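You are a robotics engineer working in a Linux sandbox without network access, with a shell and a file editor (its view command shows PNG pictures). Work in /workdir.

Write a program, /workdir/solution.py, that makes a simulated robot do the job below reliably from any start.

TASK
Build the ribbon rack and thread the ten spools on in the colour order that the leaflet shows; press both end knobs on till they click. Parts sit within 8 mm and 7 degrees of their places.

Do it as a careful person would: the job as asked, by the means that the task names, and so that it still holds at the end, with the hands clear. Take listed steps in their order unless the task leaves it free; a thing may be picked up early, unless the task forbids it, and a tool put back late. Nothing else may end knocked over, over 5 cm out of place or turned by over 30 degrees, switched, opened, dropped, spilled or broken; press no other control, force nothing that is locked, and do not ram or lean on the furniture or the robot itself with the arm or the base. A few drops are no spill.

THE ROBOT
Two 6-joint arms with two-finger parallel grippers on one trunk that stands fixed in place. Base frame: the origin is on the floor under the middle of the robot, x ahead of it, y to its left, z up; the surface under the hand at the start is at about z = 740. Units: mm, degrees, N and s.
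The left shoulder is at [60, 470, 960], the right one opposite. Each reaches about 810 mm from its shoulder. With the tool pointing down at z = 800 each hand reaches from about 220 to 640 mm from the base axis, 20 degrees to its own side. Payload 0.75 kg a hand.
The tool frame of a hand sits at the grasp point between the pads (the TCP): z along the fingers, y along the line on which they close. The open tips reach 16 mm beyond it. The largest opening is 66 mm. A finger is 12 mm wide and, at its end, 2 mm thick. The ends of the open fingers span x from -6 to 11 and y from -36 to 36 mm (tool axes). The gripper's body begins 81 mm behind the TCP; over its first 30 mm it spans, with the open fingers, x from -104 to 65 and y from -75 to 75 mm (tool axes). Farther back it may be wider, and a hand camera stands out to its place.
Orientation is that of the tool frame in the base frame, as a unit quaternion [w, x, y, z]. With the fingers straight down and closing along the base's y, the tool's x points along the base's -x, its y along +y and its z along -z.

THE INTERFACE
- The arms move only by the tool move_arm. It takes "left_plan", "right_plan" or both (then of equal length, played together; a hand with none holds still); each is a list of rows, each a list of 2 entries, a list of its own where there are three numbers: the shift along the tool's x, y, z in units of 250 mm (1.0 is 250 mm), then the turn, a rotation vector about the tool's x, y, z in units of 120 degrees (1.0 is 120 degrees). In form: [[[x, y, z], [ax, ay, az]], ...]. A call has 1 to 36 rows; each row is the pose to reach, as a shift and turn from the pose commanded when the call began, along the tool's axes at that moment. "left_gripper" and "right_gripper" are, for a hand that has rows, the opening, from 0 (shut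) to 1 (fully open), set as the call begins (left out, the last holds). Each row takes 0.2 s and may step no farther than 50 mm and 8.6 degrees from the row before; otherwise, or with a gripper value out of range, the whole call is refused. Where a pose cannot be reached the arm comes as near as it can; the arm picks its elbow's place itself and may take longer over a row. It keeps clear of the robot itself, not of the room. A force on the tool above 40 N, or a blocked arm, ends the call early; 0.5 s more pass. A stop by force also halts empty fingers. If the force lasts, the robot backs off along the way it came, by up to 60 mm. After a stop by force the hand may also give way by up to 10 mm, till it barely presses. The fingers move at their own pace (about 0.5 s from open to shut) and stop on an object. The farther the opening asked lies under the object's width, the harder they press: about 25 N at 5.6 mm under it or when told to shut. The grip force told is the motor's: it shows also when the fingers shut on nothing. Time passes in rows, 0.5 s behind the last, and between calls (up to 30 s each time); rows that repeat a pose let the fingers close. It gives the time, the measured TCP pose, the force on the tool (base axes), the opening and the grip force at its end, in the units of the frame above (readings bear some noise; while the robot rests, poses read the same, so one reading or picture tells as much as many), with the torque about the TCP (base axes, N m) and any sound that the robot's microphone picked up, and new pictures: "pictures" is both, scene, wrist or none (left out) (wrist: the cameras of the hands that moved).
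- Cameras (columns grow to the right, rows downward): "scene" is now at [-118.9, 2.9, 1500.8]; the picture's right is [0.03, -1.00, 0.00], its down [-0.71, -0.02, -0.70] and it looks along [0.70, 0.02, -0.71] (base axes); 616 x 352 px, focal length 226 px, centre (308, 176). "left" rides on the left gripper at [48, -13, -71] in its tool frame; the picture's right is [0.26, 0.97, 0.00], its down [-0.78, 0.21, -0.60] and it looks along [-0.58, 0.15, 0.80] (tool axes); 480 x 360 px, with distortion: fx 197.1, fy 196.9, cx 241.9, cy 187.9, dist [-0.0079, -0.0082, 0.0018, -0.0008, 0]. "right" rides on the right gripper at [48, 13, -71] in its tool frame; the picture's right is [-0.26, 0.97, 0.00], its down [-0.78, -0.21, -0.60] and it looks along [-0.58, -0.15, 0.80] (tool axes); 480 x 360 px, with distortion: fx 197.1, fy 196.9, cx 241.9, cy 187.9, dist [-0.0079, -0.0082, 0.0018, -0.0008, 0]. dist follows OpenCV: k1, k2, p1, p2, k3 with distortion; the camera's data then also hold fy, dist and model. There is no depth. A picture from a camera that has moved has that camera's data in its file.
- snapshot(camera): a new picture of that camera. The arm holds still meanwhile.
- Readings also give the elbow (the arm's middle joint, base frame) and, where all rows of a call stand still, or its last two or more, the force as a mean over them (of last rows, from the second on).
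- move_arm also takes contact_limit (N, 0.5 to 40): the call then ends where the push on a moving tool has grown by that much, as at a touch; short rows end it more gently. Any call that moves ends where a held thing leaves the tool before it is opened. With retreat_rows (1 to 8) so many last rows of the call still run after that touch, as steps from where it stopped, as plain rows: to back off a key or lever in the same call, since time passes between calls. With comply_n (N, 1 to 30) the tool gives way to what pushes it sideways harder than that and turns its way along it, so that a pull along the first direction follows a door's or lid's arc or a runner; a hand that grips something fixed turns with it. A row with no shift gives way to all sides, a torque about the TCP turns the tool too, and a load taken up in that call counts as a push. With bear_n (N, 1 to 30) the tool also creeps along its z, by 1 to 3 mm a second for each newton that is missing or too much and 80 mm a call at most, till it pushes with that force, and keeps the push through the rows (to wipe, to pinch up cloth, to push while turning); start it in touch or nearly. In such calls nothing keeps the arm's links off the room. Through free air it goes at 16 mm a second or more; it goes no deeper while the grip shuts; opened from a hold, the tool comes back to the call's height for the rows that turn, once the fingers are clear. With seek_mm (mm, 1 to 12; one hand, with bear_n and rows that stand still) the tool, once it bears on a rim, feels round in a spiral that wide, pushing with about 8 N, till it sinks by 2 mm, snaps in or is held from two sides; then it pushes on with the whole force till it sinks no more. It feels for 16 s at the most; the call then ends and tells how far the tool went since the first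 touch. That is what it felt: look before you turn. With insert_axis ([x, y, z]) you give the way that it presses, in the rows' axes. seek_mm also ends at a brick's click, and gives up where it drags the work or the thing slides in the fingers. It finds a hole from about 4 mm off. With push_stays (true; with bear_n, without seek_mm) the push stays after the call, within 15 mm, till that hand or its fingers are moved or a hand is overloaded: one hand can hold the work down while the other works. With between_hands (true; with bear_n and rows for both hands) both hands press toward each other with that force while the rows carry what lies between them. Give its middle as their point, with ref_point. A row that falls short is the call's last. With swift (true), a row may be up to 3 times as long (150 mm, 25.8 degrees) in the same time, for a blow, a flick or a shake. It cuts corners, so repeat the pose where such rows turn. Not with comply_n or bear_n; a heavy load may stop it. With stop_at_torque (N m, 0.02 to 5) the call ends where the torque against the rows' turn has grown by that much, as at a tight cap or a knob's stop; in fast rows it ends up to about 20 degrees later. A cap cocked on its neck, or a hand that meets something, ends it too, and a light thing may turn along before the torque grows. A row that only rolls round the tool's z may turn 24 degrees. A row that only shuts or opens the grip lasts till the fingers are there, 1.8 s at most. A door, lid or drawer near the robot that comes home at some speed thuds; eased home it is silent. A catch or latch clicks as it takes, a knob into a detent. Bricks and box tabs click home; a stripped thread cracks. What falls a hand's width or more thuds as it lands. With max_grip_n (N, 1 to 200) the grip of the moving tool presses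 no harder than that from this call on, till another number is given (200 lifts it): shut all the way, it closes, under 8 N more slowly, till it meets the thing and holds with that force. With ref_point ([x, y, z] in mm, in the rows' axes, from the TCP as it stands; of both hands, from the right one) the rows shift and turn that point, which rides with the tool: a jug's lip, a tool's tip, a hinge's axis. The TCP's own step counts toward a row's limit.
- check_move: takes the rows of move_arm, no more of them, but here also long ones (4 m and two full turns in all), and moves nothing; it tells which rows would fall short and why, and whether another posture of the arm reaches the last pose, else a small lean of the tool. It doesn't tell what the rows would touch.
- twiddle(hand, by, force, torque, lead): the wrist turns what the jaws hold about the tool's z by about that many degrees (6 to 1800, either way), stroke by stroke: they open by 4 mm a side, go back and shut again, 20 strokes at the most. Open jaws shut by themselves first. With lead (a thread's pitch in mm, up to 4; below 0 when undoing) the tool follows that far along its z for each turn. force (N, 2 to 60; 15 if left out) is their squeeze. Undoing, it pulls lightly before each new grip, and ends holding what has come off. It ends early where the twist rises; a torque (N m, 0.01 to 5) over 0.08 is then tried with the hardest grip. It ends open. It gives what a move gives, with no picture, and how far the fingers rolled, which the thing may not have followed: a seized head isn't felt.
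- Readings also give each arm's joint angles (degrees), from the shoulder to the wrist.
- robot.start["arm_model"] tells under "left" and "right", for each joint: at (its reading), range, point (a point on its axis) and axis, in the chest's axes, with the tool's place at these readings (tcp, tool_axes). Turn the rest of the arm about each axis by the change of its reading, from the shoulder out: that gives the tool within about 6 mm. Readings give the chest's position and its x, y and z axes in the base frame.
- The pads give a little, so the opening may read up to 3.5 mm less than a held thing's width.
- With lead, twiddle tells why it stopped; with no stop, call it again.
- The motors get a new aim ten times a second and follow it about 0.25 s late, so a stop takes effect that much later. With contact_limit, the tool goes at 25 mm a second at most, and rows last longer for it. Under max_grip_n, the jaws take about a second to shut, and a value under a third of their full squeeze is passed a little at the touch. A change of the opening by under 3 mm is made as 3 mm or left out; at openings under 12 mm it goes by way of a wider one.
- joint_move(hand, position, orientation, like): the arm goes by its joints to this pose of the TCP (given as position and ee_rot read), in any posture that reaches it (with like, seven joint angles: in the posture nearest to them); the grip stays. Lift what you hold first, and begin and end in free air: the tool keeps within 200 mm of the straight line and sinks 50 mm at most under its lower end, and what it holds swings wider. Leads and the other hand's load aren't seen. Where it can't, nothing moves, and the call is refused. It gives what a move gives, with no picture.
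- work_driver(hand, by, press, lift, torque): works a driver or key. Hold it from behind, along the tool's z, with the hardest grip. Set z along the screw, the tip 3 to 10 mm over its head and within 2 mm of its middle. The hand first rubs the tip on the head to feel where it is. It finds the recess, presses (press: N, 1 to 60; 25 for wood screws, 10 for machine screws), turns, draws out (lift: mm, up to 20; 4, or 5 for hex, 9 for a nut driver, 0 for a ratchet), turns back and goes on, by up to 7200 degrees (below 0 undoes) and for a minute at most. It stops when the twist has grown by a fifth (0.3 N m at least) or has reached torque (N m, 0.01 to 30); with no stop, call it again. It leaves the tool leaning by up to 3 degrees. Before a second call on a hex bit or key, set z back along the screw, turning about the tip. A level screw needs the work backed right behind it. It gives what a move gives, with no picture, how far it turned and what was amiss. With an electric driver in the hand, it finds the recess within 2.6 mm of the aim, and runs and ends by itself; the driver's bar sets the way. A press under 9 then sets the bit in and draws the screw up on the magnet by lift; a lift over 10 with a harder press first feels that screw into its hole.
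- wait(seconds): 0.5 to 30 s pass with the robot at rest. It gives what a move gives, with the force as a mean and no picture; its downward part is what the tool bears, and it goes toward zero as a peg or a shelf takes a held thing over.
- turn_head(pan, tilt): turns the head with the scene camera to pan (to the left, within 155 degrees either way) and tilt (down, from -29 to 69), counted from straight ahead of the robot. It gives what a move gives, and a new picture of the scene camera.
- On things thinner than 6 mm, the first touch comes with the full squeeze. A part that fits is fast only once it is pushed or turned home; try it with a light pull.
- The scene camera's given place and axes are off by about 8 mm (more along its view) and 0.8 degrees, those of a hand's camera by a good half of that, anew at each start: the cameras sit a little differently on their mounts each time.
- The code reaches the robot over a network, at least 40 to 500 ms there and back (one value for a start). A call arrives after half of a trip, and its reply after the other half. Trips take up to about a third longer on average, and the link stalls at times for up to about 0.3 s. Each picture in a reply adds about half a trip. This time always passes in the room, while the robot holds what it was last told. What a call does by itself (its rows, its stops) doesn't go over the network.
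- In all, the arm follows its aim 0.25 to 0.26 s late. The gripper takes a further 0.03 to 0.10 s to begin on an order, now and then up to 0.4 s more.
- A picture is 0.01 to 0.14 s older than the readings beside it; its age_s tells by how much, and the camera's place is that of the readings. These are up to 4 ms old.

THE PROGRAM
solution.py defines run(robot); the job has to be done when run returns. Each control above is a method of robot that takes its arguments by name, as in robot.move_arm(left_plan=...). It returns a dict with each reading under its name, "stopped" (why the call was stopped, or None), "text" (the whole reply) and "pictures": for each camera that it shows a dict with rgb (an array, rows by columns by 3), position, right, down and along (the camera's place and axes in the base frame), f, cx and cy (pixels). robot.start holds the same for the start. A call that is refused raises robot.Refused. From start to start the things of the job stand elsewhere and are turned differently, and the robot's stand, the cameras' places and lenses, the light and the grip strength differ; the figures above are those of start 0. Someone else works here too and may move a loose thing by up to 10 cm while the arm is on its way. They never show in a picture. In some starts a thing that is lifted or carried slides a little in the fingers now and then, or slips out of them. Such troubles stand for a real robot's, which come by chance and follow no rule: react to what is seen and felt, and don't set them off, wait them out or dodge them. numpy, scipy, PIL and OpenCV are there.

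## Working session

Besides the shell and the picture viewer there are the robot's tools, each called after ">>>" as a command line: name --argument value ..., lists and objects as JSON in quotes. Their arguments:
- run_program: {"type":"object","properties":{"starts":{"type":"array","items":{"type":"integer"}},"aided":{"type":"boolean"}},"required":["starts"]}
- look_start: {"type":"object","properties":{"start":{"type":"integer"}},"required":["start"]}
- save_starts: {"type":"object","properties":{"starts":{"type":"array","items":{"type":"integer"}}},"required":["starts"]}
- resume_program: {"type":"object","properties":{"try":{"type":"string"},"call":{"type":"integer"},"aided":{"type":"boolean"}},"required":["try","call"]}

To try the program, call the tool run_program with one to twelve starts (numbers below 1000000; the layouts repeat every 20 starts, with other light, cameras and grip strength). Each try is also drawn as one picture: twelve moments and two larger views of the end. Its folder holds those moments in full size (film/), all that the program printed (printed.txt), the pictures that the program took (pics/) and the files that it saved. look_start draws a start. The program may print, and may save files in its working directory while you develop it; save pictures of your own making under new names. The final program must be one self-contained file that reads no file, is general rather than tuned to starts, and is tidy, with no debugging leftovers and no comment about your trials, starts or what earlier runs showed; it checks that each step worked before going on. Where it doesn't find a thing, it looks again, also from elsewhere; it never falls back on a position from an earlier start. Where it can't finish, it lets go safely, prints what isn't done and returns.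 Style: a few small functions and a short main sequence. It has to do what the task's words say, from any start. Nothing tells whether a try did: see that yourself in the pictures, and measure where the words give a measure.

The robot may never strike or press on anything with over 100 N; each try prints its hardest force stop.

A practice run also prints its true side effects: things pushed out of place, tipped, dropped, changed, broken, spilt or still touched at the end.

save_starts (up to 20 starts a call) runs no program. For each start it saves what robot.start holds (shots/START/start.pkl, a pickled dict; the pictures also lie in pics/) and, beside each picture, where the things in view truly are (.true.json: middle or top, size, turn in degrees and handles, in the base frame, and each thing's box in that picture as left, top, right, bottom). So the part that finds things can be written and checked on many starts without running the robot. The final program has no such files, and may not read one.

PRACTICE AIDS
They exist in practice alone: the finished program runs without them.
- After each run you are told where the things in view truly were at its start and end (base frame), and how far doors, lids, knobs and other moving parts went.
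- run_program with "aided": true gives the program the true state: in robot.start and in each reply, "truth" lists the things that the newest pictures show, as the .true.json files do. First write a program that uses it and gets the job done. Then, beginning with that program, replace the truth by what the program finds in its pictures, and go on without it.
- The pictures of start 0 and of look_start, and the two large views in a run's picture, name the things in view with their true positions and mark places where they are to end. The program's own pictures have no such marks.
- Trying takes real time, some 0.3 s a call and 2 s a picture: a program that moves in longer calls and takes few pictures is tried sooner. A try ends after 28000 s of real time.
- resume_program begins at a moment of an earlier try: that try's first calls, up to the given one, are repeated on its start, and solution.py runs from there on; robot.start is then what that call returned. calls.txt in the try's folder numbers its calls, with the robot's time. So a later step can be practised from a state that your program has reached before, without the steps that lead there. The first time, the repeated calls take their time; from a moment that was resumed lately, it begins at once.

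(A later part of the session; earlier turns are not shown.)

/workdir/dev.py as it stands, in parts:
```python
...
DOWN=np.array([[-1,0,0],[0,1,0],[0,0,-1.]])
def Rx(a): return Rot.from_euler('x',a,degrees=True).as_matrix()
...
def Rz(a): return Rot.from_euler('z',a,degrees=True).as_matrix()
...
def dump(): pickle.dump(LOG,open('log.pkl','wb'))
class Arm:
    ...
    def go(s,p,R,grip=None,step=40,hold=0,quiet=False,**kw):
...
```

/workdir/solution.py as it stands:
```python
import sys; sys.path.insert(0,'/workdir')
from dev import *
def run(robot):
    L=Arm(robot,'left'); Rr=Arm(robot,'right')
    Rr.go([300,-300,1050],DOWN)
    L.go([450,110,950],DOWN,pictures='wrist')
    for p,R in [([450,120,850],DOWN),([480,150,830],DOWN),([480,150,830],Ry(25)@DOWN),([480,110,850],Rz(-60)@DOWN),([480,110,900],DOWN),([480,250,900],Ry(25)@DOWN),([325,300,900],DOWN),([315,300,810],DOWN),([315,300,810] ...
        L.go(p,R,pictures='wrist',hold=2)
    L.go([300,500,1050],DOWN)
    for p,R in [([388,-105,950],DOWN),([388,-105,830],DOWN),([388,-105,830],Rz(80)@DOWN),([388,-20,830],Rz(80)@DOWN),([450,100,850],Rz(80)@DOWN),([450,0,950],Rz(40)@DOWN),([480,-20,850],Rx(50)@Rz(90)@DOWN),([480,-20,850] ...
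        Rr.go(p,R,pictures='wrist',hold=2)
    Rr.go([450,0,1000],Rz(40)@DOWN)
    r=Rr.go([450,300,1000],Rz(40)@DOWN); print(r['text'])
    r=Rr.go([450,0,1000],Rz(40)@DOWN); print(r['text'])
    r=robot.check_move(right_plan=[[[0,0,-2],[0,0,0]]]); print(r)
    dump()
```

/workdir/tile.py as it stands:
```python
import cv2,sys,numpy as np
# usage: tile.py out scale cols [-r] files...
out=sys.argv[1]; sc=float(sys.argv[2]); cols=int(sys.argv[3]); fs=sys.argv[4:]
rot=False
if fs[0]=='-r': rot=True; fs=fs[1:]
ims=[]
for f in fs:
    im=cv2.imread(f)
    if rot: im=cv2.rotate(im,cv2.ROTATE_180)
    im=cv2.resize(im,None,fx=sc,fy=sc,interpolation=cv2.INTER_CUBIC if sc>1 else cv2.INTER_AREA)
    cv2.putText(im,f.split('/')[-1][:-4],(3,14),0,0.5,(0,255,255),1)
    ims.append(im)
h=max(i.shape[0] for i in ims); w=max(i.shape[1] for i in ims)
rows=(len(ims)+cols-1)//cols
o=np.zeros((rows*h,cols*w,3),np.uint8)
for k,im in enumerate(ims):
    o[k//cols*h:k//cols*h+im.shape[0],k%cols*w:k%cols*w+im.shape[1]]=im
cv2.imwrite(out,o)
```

View /workdir/view/a.png

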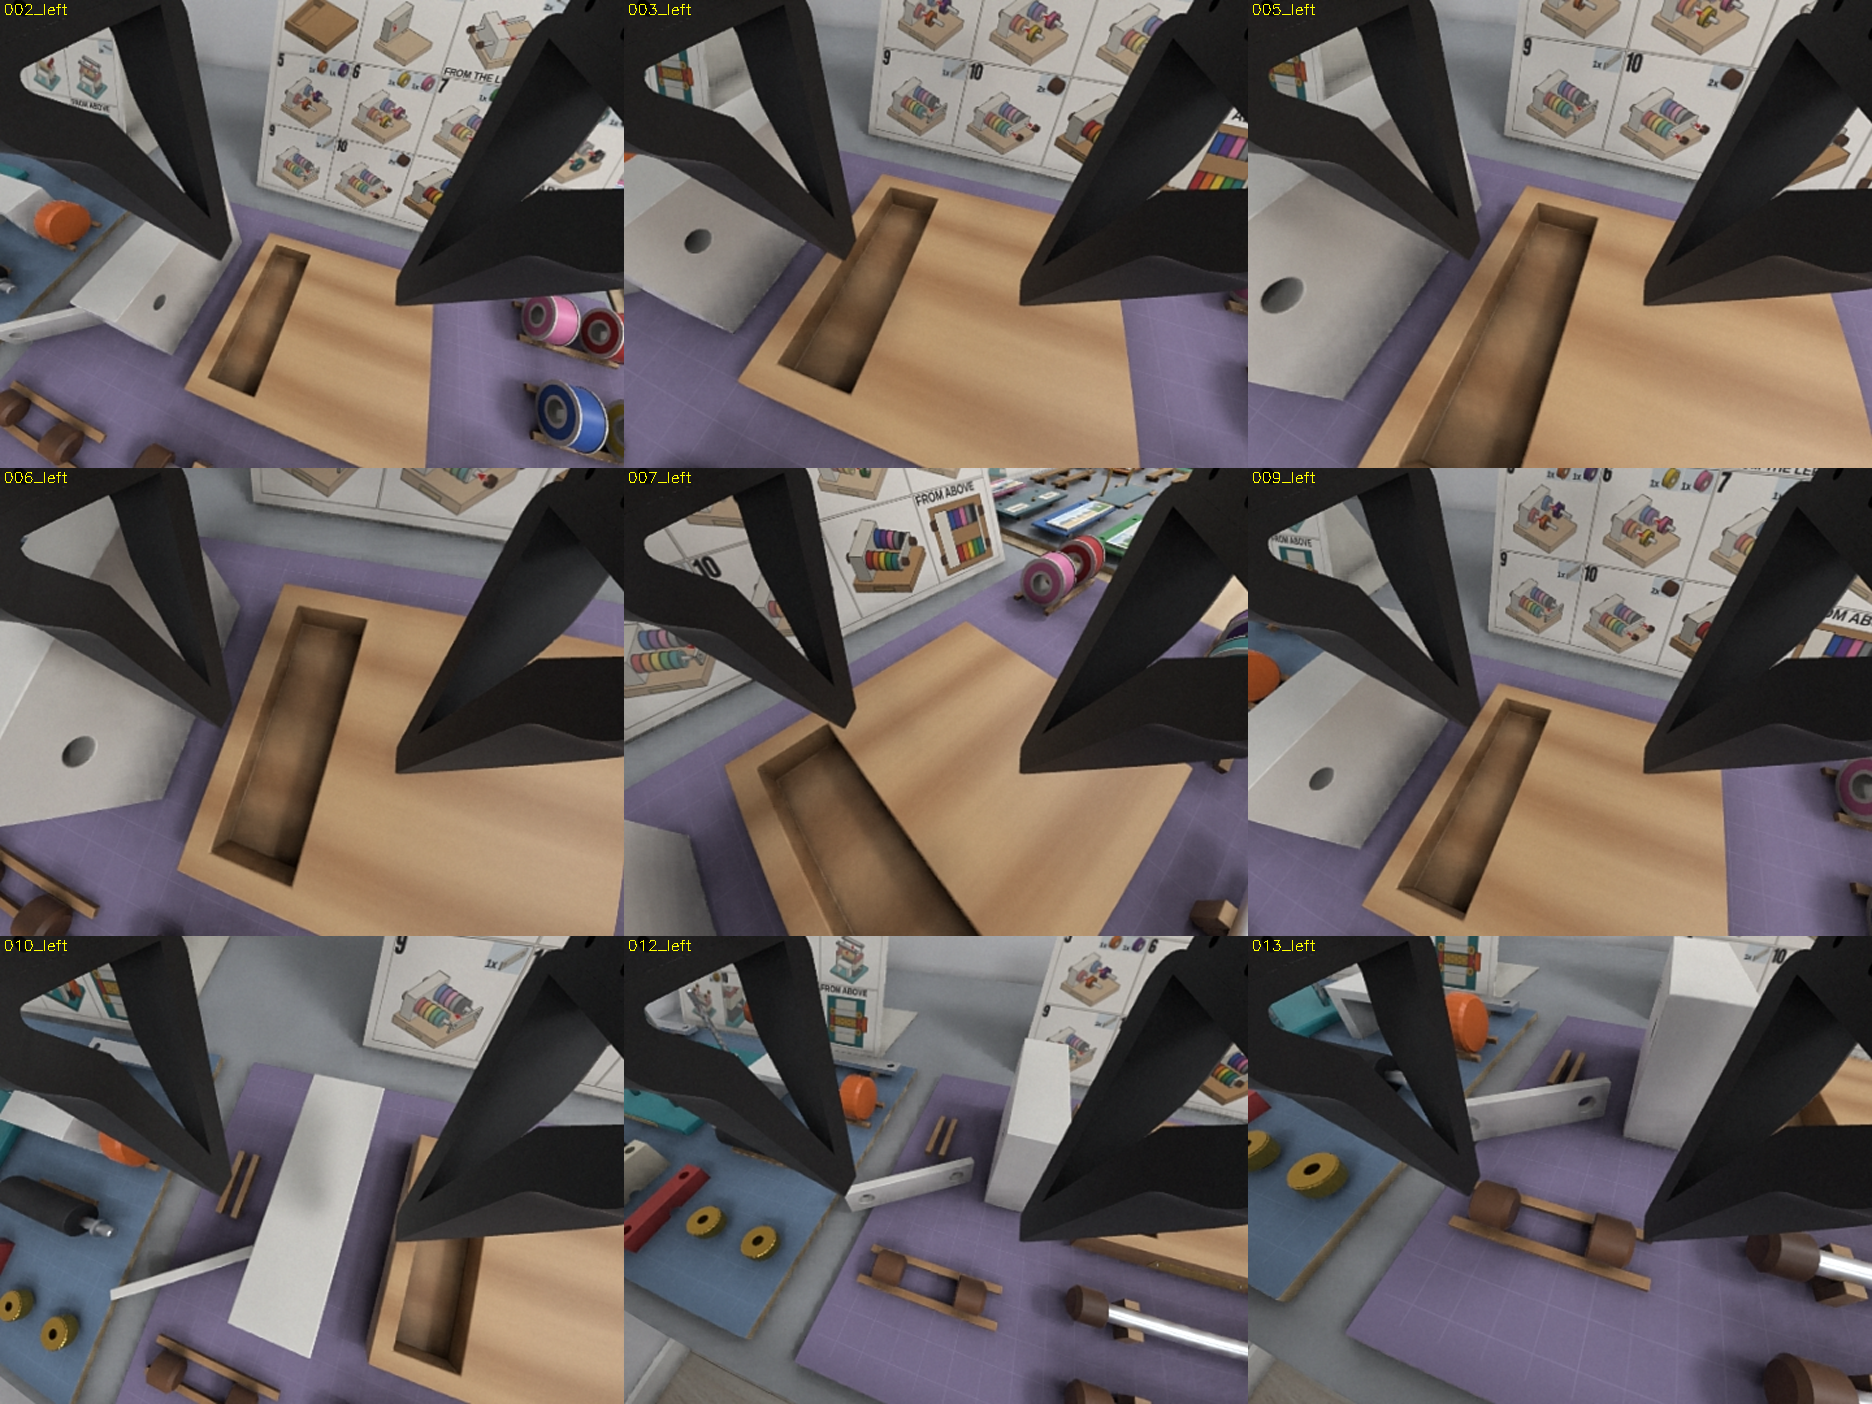

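View /workdir/view/b.png

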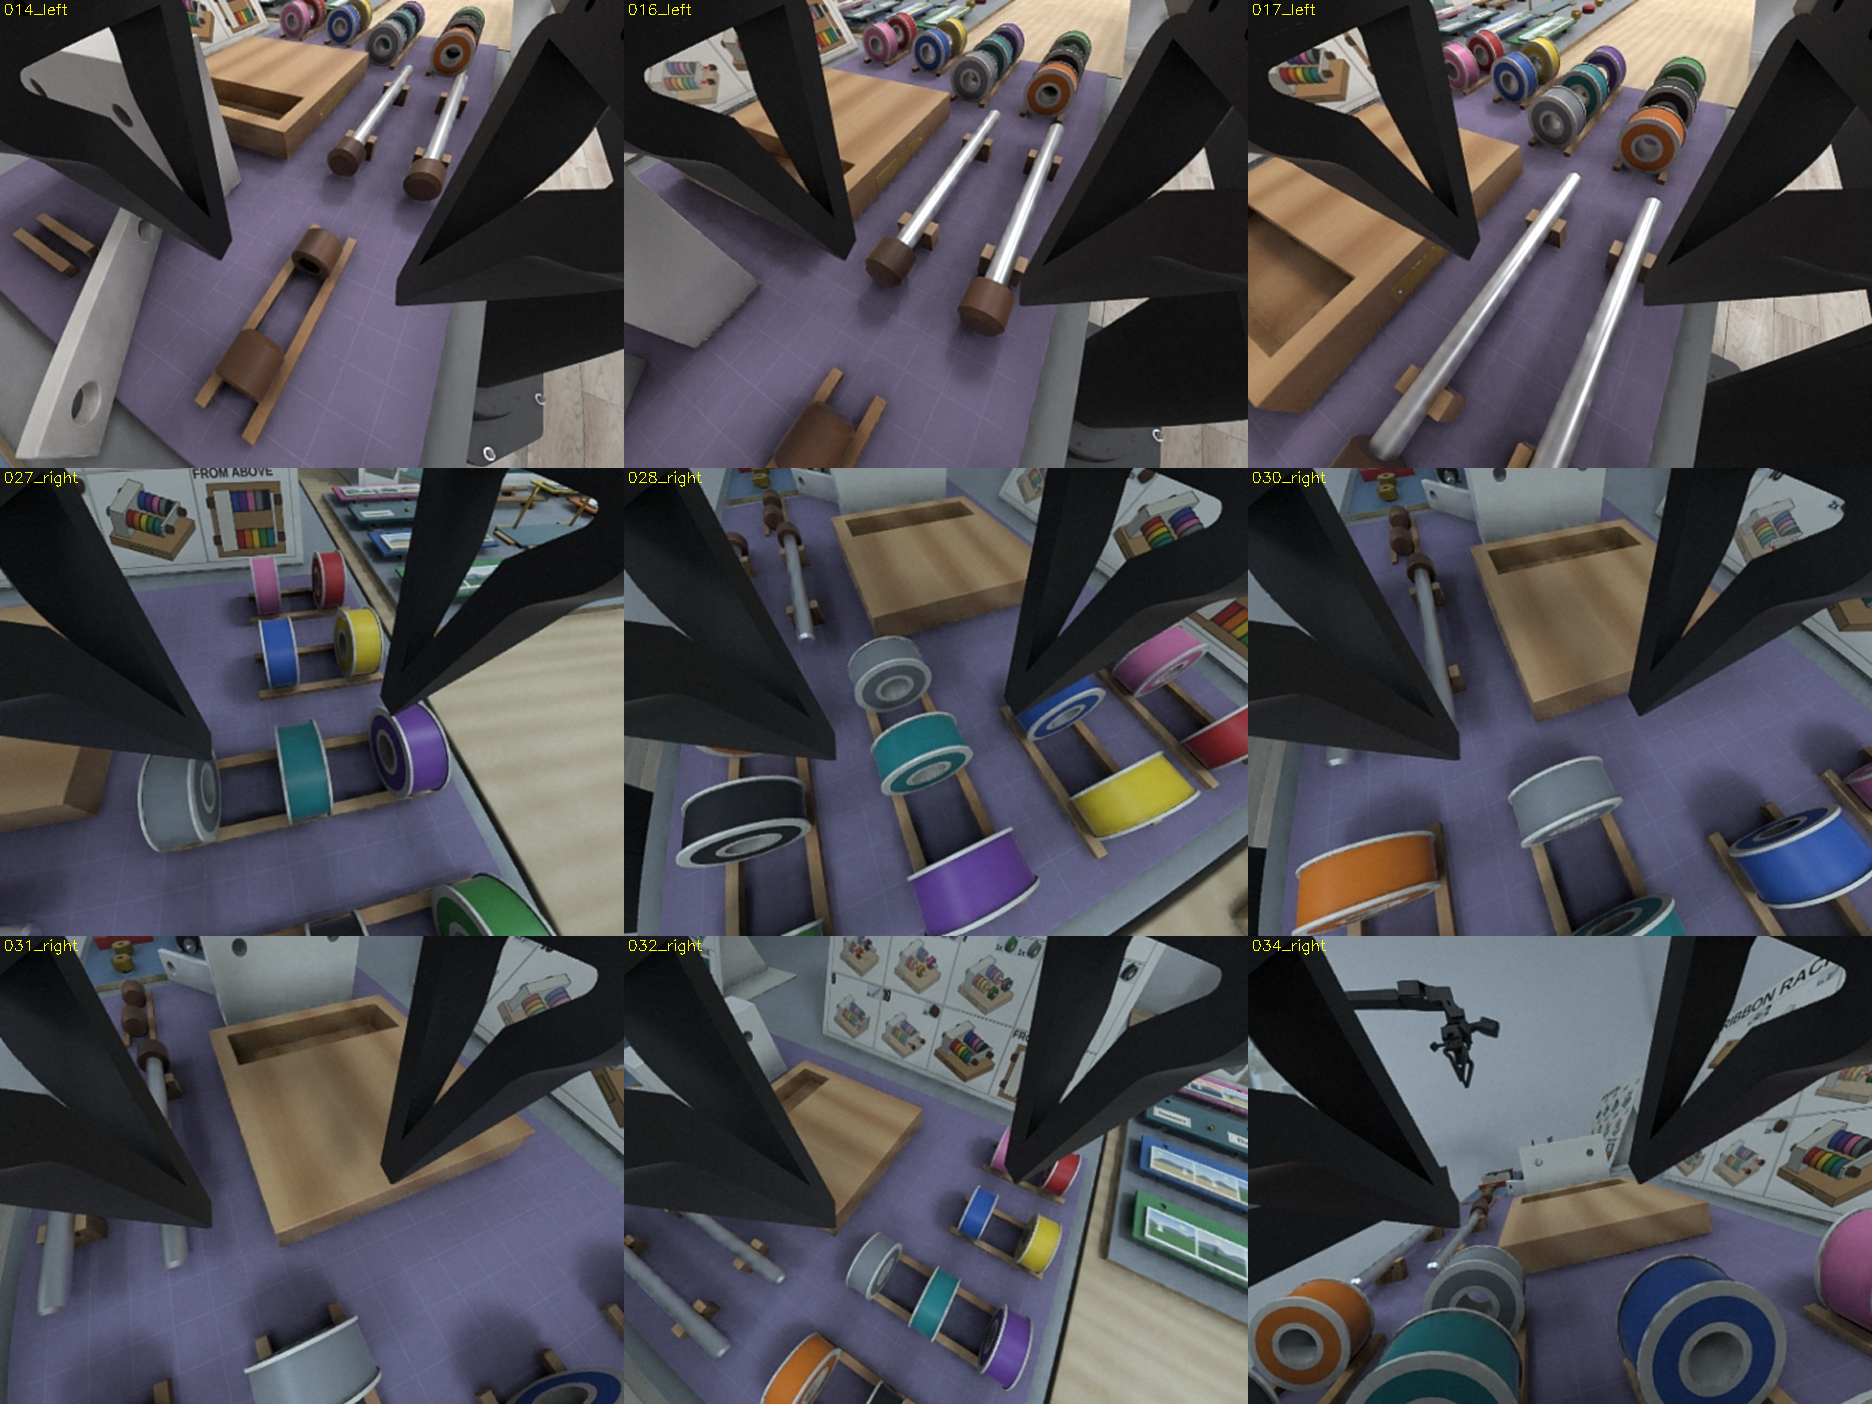

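```bash
cd /workdir
cat > pnp0.py <<'EOF'
import numpy as np, cv2, json
from scipy.optimize import least_squares
from scipy.spatial.transform import Rotation as Rot
np.set_printoptions(suppress=True,precision=1)
c=json.load(open('shots/0/pics/000_left.json'))
K=np.array([[c['f'],0,c['cx']],[0,c['fy'],c['cy']],[0,0,1]]); D=np.array(c['dist'])
R0=np.array([c['right'],c['down'],c['along']]).T; p0=np.array(c['position'])
def ray(uv):
    x=cv2.undistortPoints(np.array(uv,float).reshape(-1,1,2)/3,K,D).reshape(-1,2); return np.c_[x,np.ones(len(x))]
P=np.array([[410,230,846],[550,230,846],[550,272,846],[410,230,749],[410,272,749],[342,9.5,767],[286,9.5,767],[325,267,761],[325,330,761],[388,-39,772],[388,-95,772],[305,-39,772],[471,-151,772]])
U=[(848,531),(748,707),(810,720),(826,440),(886,458),(425,180),(428,15),(962,323),(1066,362),(300,250),(168,212),(287,30),(88,352)]
r=ray(U)
def f(x):
    R=Rot.from_rotvec(x[:3]).as_matrix()@R0; q=(P-p0-x[3:])@R
    return ((q[:,:2]/q[:,2:]-r[:,:2])*197).ravel()
s=least_squares(f,np.zeros(6),loss='soft_l1'); print(np.degrees(s.x[:3]),s.x[3:],s.fun.reshape(-1,2))
R=Rot.from_rotvec(s.x[:3]).as_matrix()@R0; p=p0+s.x[3:]
def bp(uv,z):
    d=ray([uv])[0]@R.T; return p+d*(z-p[2])/d[2]
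for n,uv,z in [('base bottom near right',(422,283),749),('base bottom near left',(770,392),749),('mat near left',(1215,238),749),('mat far left',(878,687),749)]: print(n,bp(uv,z))
for z in (769,774,779):
  print(z,[bp(uv,z) for uv in [(403,294),(776,408),(690,622),(670,403),(742,425),(676,603),(615,591)]])
for n,uv,z in [('rest',(547,22),763),('rest',(540,88),763),('rest',(795,122),763),('rest',(778,182),763),('rest',(530,182),763),('rest',(524,232),763),('knob rail',(928,281),753),('knob rail',(1107,350),753),('knob rail',(904,330),753),('knob rail',(1077,390),753),('rail',(342,208),754),('rail',(346,286),754),('rail',(338,90),754),('rail',(243,342),754),('rail',(52,292),754),('rail',(2,105),754)]: print(n,bp(uv,z))
def bpy(uv,y):
    d=ray([uv])[0]@R.T; return p+d*(y-p[1])/d[1]
print(bpy((818,540),230),bpy((761,646),230))
EOF
python3 pnp0.py
python3 - <<'EOF'
import cv2,numpy as np
def crop(f,x0,y0,w,h,s):
    im=cv2.rotate(cv2.imread('/workdir/runs/005_start0/pics/'+f),cv2.ROTATE_180)
    return cv2.resize(im[y0:y0+h,x0:x0+w],None,fx=s,fy=s,interpolation=cv2.INTER_CUBIC)
a=[crop('014_left.png',0,20,150,120,4),crop('014_left.png',0,140,150,120,4),crop('014_left.png',0,240,150,120,4),crop('014_left.png',150,160,150,120,4),crop('006_left.png',20,170,150,120,4),crop('034_right.png',280,240,150,120,4),crop('017_left.png',200,110,150,120,4),crop('017_left.png',60,240,150,120,4),crop('016_left.png',160,160,150,120,4)]
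cv2.imwrite('/workdir/view/a.png',np.vstack([np.hstack(a[i:i+3]) for i in (0,3,6)]))
EOF
```

```text
[ 0.3 -3.6  3.7] [ -4.  -12.3  -3.5] [[ 0.6  1. ]
 [ 0.2  0.4]
 [ 0.6  0.3]
 [-1.2 -1.2]
 [-0.2 -0.7]
 [-0.8 -1.2]
 [-0.5 -0.6]
 [-0.3  0.7]
 [-0.9  0.6]
 [ 2.   1. ]
 [ 1.1  0.4]
 [ 0.  -1.2]
 [ 0.1  0.3]]
base bottom near right [394.3   3.2 749. ]
base bottom near left [393.8 190.3 749. ]
mat near left [249.8 368.4 749. ]
mat far left [610.6 372.5 749. ]
769 [array([394.6,   2. , 769. ]), array([393.6, 192.3, 769. ]), array([565.2, 193.9, 769. ]), array([408.7, 137.3, 769. ]), array([408.8, 178.2, 769. ]), array([550.2, 179.5, 769. ]), array([552.2, 137. , 769. ])]
774 [array([392.5,   4. , 774. ]), array([391.5, 191.1, 774. ]), array([560.3, 192.7, 774. ]), array([406.4, 137. , 774. ]), array([406.5, 177.3, 774. ]), array([545.6, 178.5, 774. ]), array([547.5, 136.7, 774. ])]
779 [array([390.4,   6. , 779. ]), array([389.5, 189.9, 779. ]), array([555.3, 191.5, 779. ]), array([404.1, 136.8, 779. ]), array([404.2, 176.3, 779. ]), array([540.9, 177.5, 779. ]), array([542.8, 136.4, 779. ])]
rest [274.9  52.2 763. ]
rest [296.3  52.5 763. ]
rest [274.4 154.6 763. ]
rest [296.7 155.7 763. ]
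rest [330.7  52.8 763. ]
rest [351.5  52.5 763. ]
knob rail [313.  243.2 753. ]
knob rail [312.4 353.  753. ]
knob rail [338.3 243.8 753. ]
knob rail [336.5 352.6 753. ]
rail [369.4 -30.7 754. ]
rail [405.4 -31.  754. ]
rail [323.1 -30.  754. ]
rail [451.7 -84.9 754. ]
rail [ 452.5 -176.3  754. ]
rail [ 368.1 -174.9  754. ]
[437.4 230.  816.6] [524.2 230.  817.4]
```

View /workdir/view/a.png

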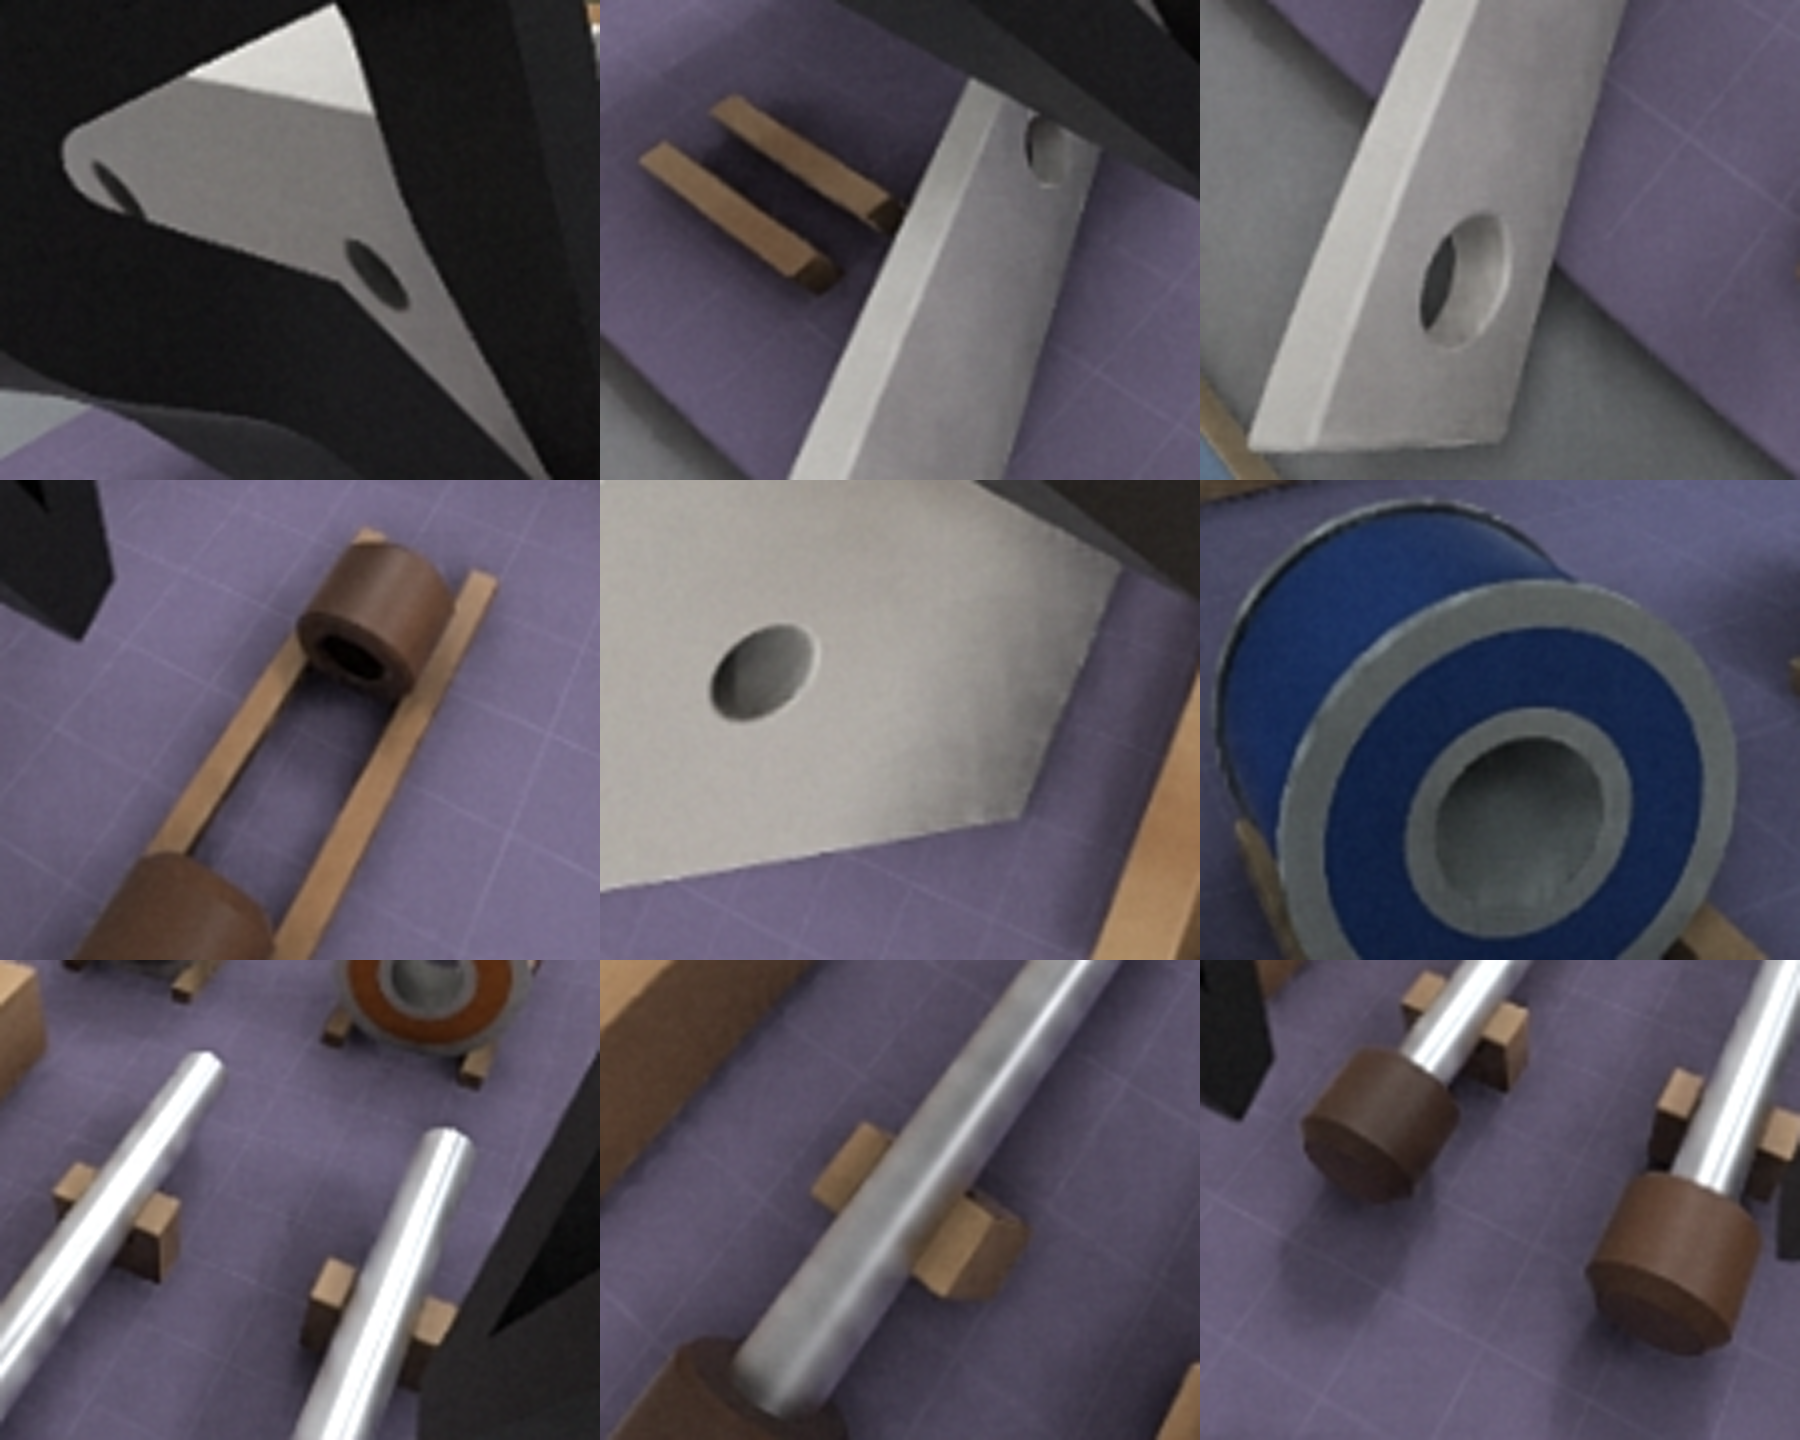

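```bash
cd /workdir; cat > solution.py <<'EOF'
import sys; sys.path.insert(0,'/workdir')
from dev import *
def run(robot):
    L=Arm(robot,'left'); Rr=Arm(robot,'right')
    Rr.go([300,-300,1050],DOWN)
    L.go([450,350,950],DOWN,pictures='wrist')
    for p,R in [([480,330,900],Rz(-90)@DOWN),([480,320,850],Rz(-90)@DOWN),([490,320,830],Rx(-25)@Rz(-90)@DOWN),([450,320,830],Rx(-25)@Rz(-90)@DOWN),([450,340,830],Rz(-150)@DOWN),([430,360,810],Rz(-150)@DOWN),([400,340,900],Rz(-90)@DOWN),([380,320,900],Rz(30)@DOWN),([375,325,810],Rz(30)@DOWN),([375,325,900],Rz(30)@DOWN),([460,170,900],Rz(80)@DOWN),([460,180,830],Rz(80)@DOWN),([460,180,950],Rz(80)@DOWN),([350,60,950],DOWN)]:
        L.go(p,R,pictures='wrist',hold=2,quiet=True)
    for g in (1,0.75,0.5,0.36,0.18,0):
        L.go([350,60,950],DOWN,grip=g,hold=3,pictures='wrist',quiet=True)
    Rr.go([350,-130,950],Rz(90)@DOWN,quiet=True)
    for g in (1,0):
      for yaw in (-90,-45,0):
        L.go([350,60,950],Rz(yaw)@DOWN,grip=g,hold=3,quiet=True)
        Rr.go([350,-100,950],Rx(50)@Rz(90)@DOWN,pictures='wrist',hold=2,quiet=True)
    L.go([350,300,1000],DOWN,quiet=True)
    for g in (1,0.75,0.5,0.36,0.18,0):
        Rr.go([350,-130,950],DOWN,grip=g,hold=3,pictures='wrist',quiet=True)
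    dump()
EOF
```

```text
(no output)
```

>>> run_program --starts '[0]'

```text
start 0: the program ran to its end; ended at 100 s after 42 calls; force stops 0; side effects: none; picture: runs/006_start0/film.png
truly, at the start (base frame, mm): white upright middle [480.0, 251.0, 797.0], turned -90.0 degrees; headed rod middle [342.0, 104.0, 767.0], turned 0.0 degrees; blue ribbon spool middle [471.0, -105.0, 772.0], turned 0.0 degrees; purple ribbon spool middle [388.0, -161.0, 772.0], turned 0.0 degrees; pink ribbon spool middle [554.0, -105.0, 772.0], turned 0.0 degrees; grey ribbon spool middle [388.0, -49.0, 772.0], turned 0.0 degrees; black ribbon spool middle [305.0, -105.0, 772.0], turned 0.0 degrees; headed rod middle [286.0, 104.0, 767.0], turned 0.0 degrees; red ribbon spool middle [554.0, -161.0, 772.0], turned 0.0 degrees; orange ribbon spool middle [305.0, -49.0, 772.0], turned 0.0 degrees; yellow ribbon spool middle [471.0, -161.0, 772.0], turned 0.0 degrees; green ribbon spool middle [305.0, -161.0, 772.0], turned 0.0 degrees; teal ribbon spool middle [388.0, -105.0, 772.0], turned 0.0 degrees; white tie bar middle [400.0, 340.0, 765.0], turned 35.0 degrees; brown end knob middle [325.0, 330.0, 761.0], turned 0.0 degrees; brown end knob middle [325.0, 267.0, 761.0], turned 0.0 degrees
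truly, at the end (base frame, mm): white upright middle [480.0, 251.0, 797.0], turned -90.0 degrees; headed rod middle [342.0, 104.0, 767.0], turned 0.0 degrees; blue ribbon spool middle [471.0, -105.0, 772.0], turned 0.0 degrees; purple ribbon spool middle [388.0, -161.0, 772.0], turned 0.0 degrees; pink ribbon spool middle [554.0, -105.0, 772.0], turned 0.0 degrees; grey ribbon spool middle [388.0, -49.0, 772.0], turned 0.0 degrees; black ribbon spool middle [305.0, -105.0, 772.0], turned 0.0 degrees; headed rod middle [286.0, 104.0, 767.0], turned 0.0 degrees; red ribbon spool middle [554.0, -161.0, 772.0], turned 0.0 degrees; orange ribbon spool middle [305.0, -49.0, 772.0], turned 0.0 degrees; yellow ribbon spool middle [471.0, -161.0, 772.0], turned 0.0 degrees; green ribbon spool middle [305.0, -161.0, 772.0], turned 0.0 degrees; teal ribbon spool middle [388.0, -105.0, 772.0], turned 0.0 degrees; white tie bar middle [400.0, 340.0, 765.0], turned 35.0 degrees; brown end knob middle [325.0, 330.0, 761.0], turned 0.0 degrees; brown end knob middle [325.0, 267.0, 761.0], turned 0.0 degrees
right cmd [ 300. -300. 1050.] err [-0.3  0.2  0. ] [ 0.5  0.1 -0.2] F [4.7, 4.3, 2.6] 1.9 
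left cmd [450. 350. 950.] err [-1.3 -1.5  0.4] [-0.6  0.2  0.3] F [-3.2, 1.1, 2.2] 4.1
```

```bash
cd /workdir; P=runs/006_start0/pics; Lf=($(ls $P/*left.png)); Rf=($(ls $P/*right.png)); python3 tile.py view/a.png 1.3 3 -r ${Lf[3]} ${Lf[4]} ${Lf[5]} ${Lf[6]} ${Lf[7]} ${Lf[10]} ${Lf[13]} ${Lf[18]} ${Lf[21]}; python3 tile.py view/b.png 1.3 3 -r ${Rf[@]:1:6}
```

```text
(no output)
```

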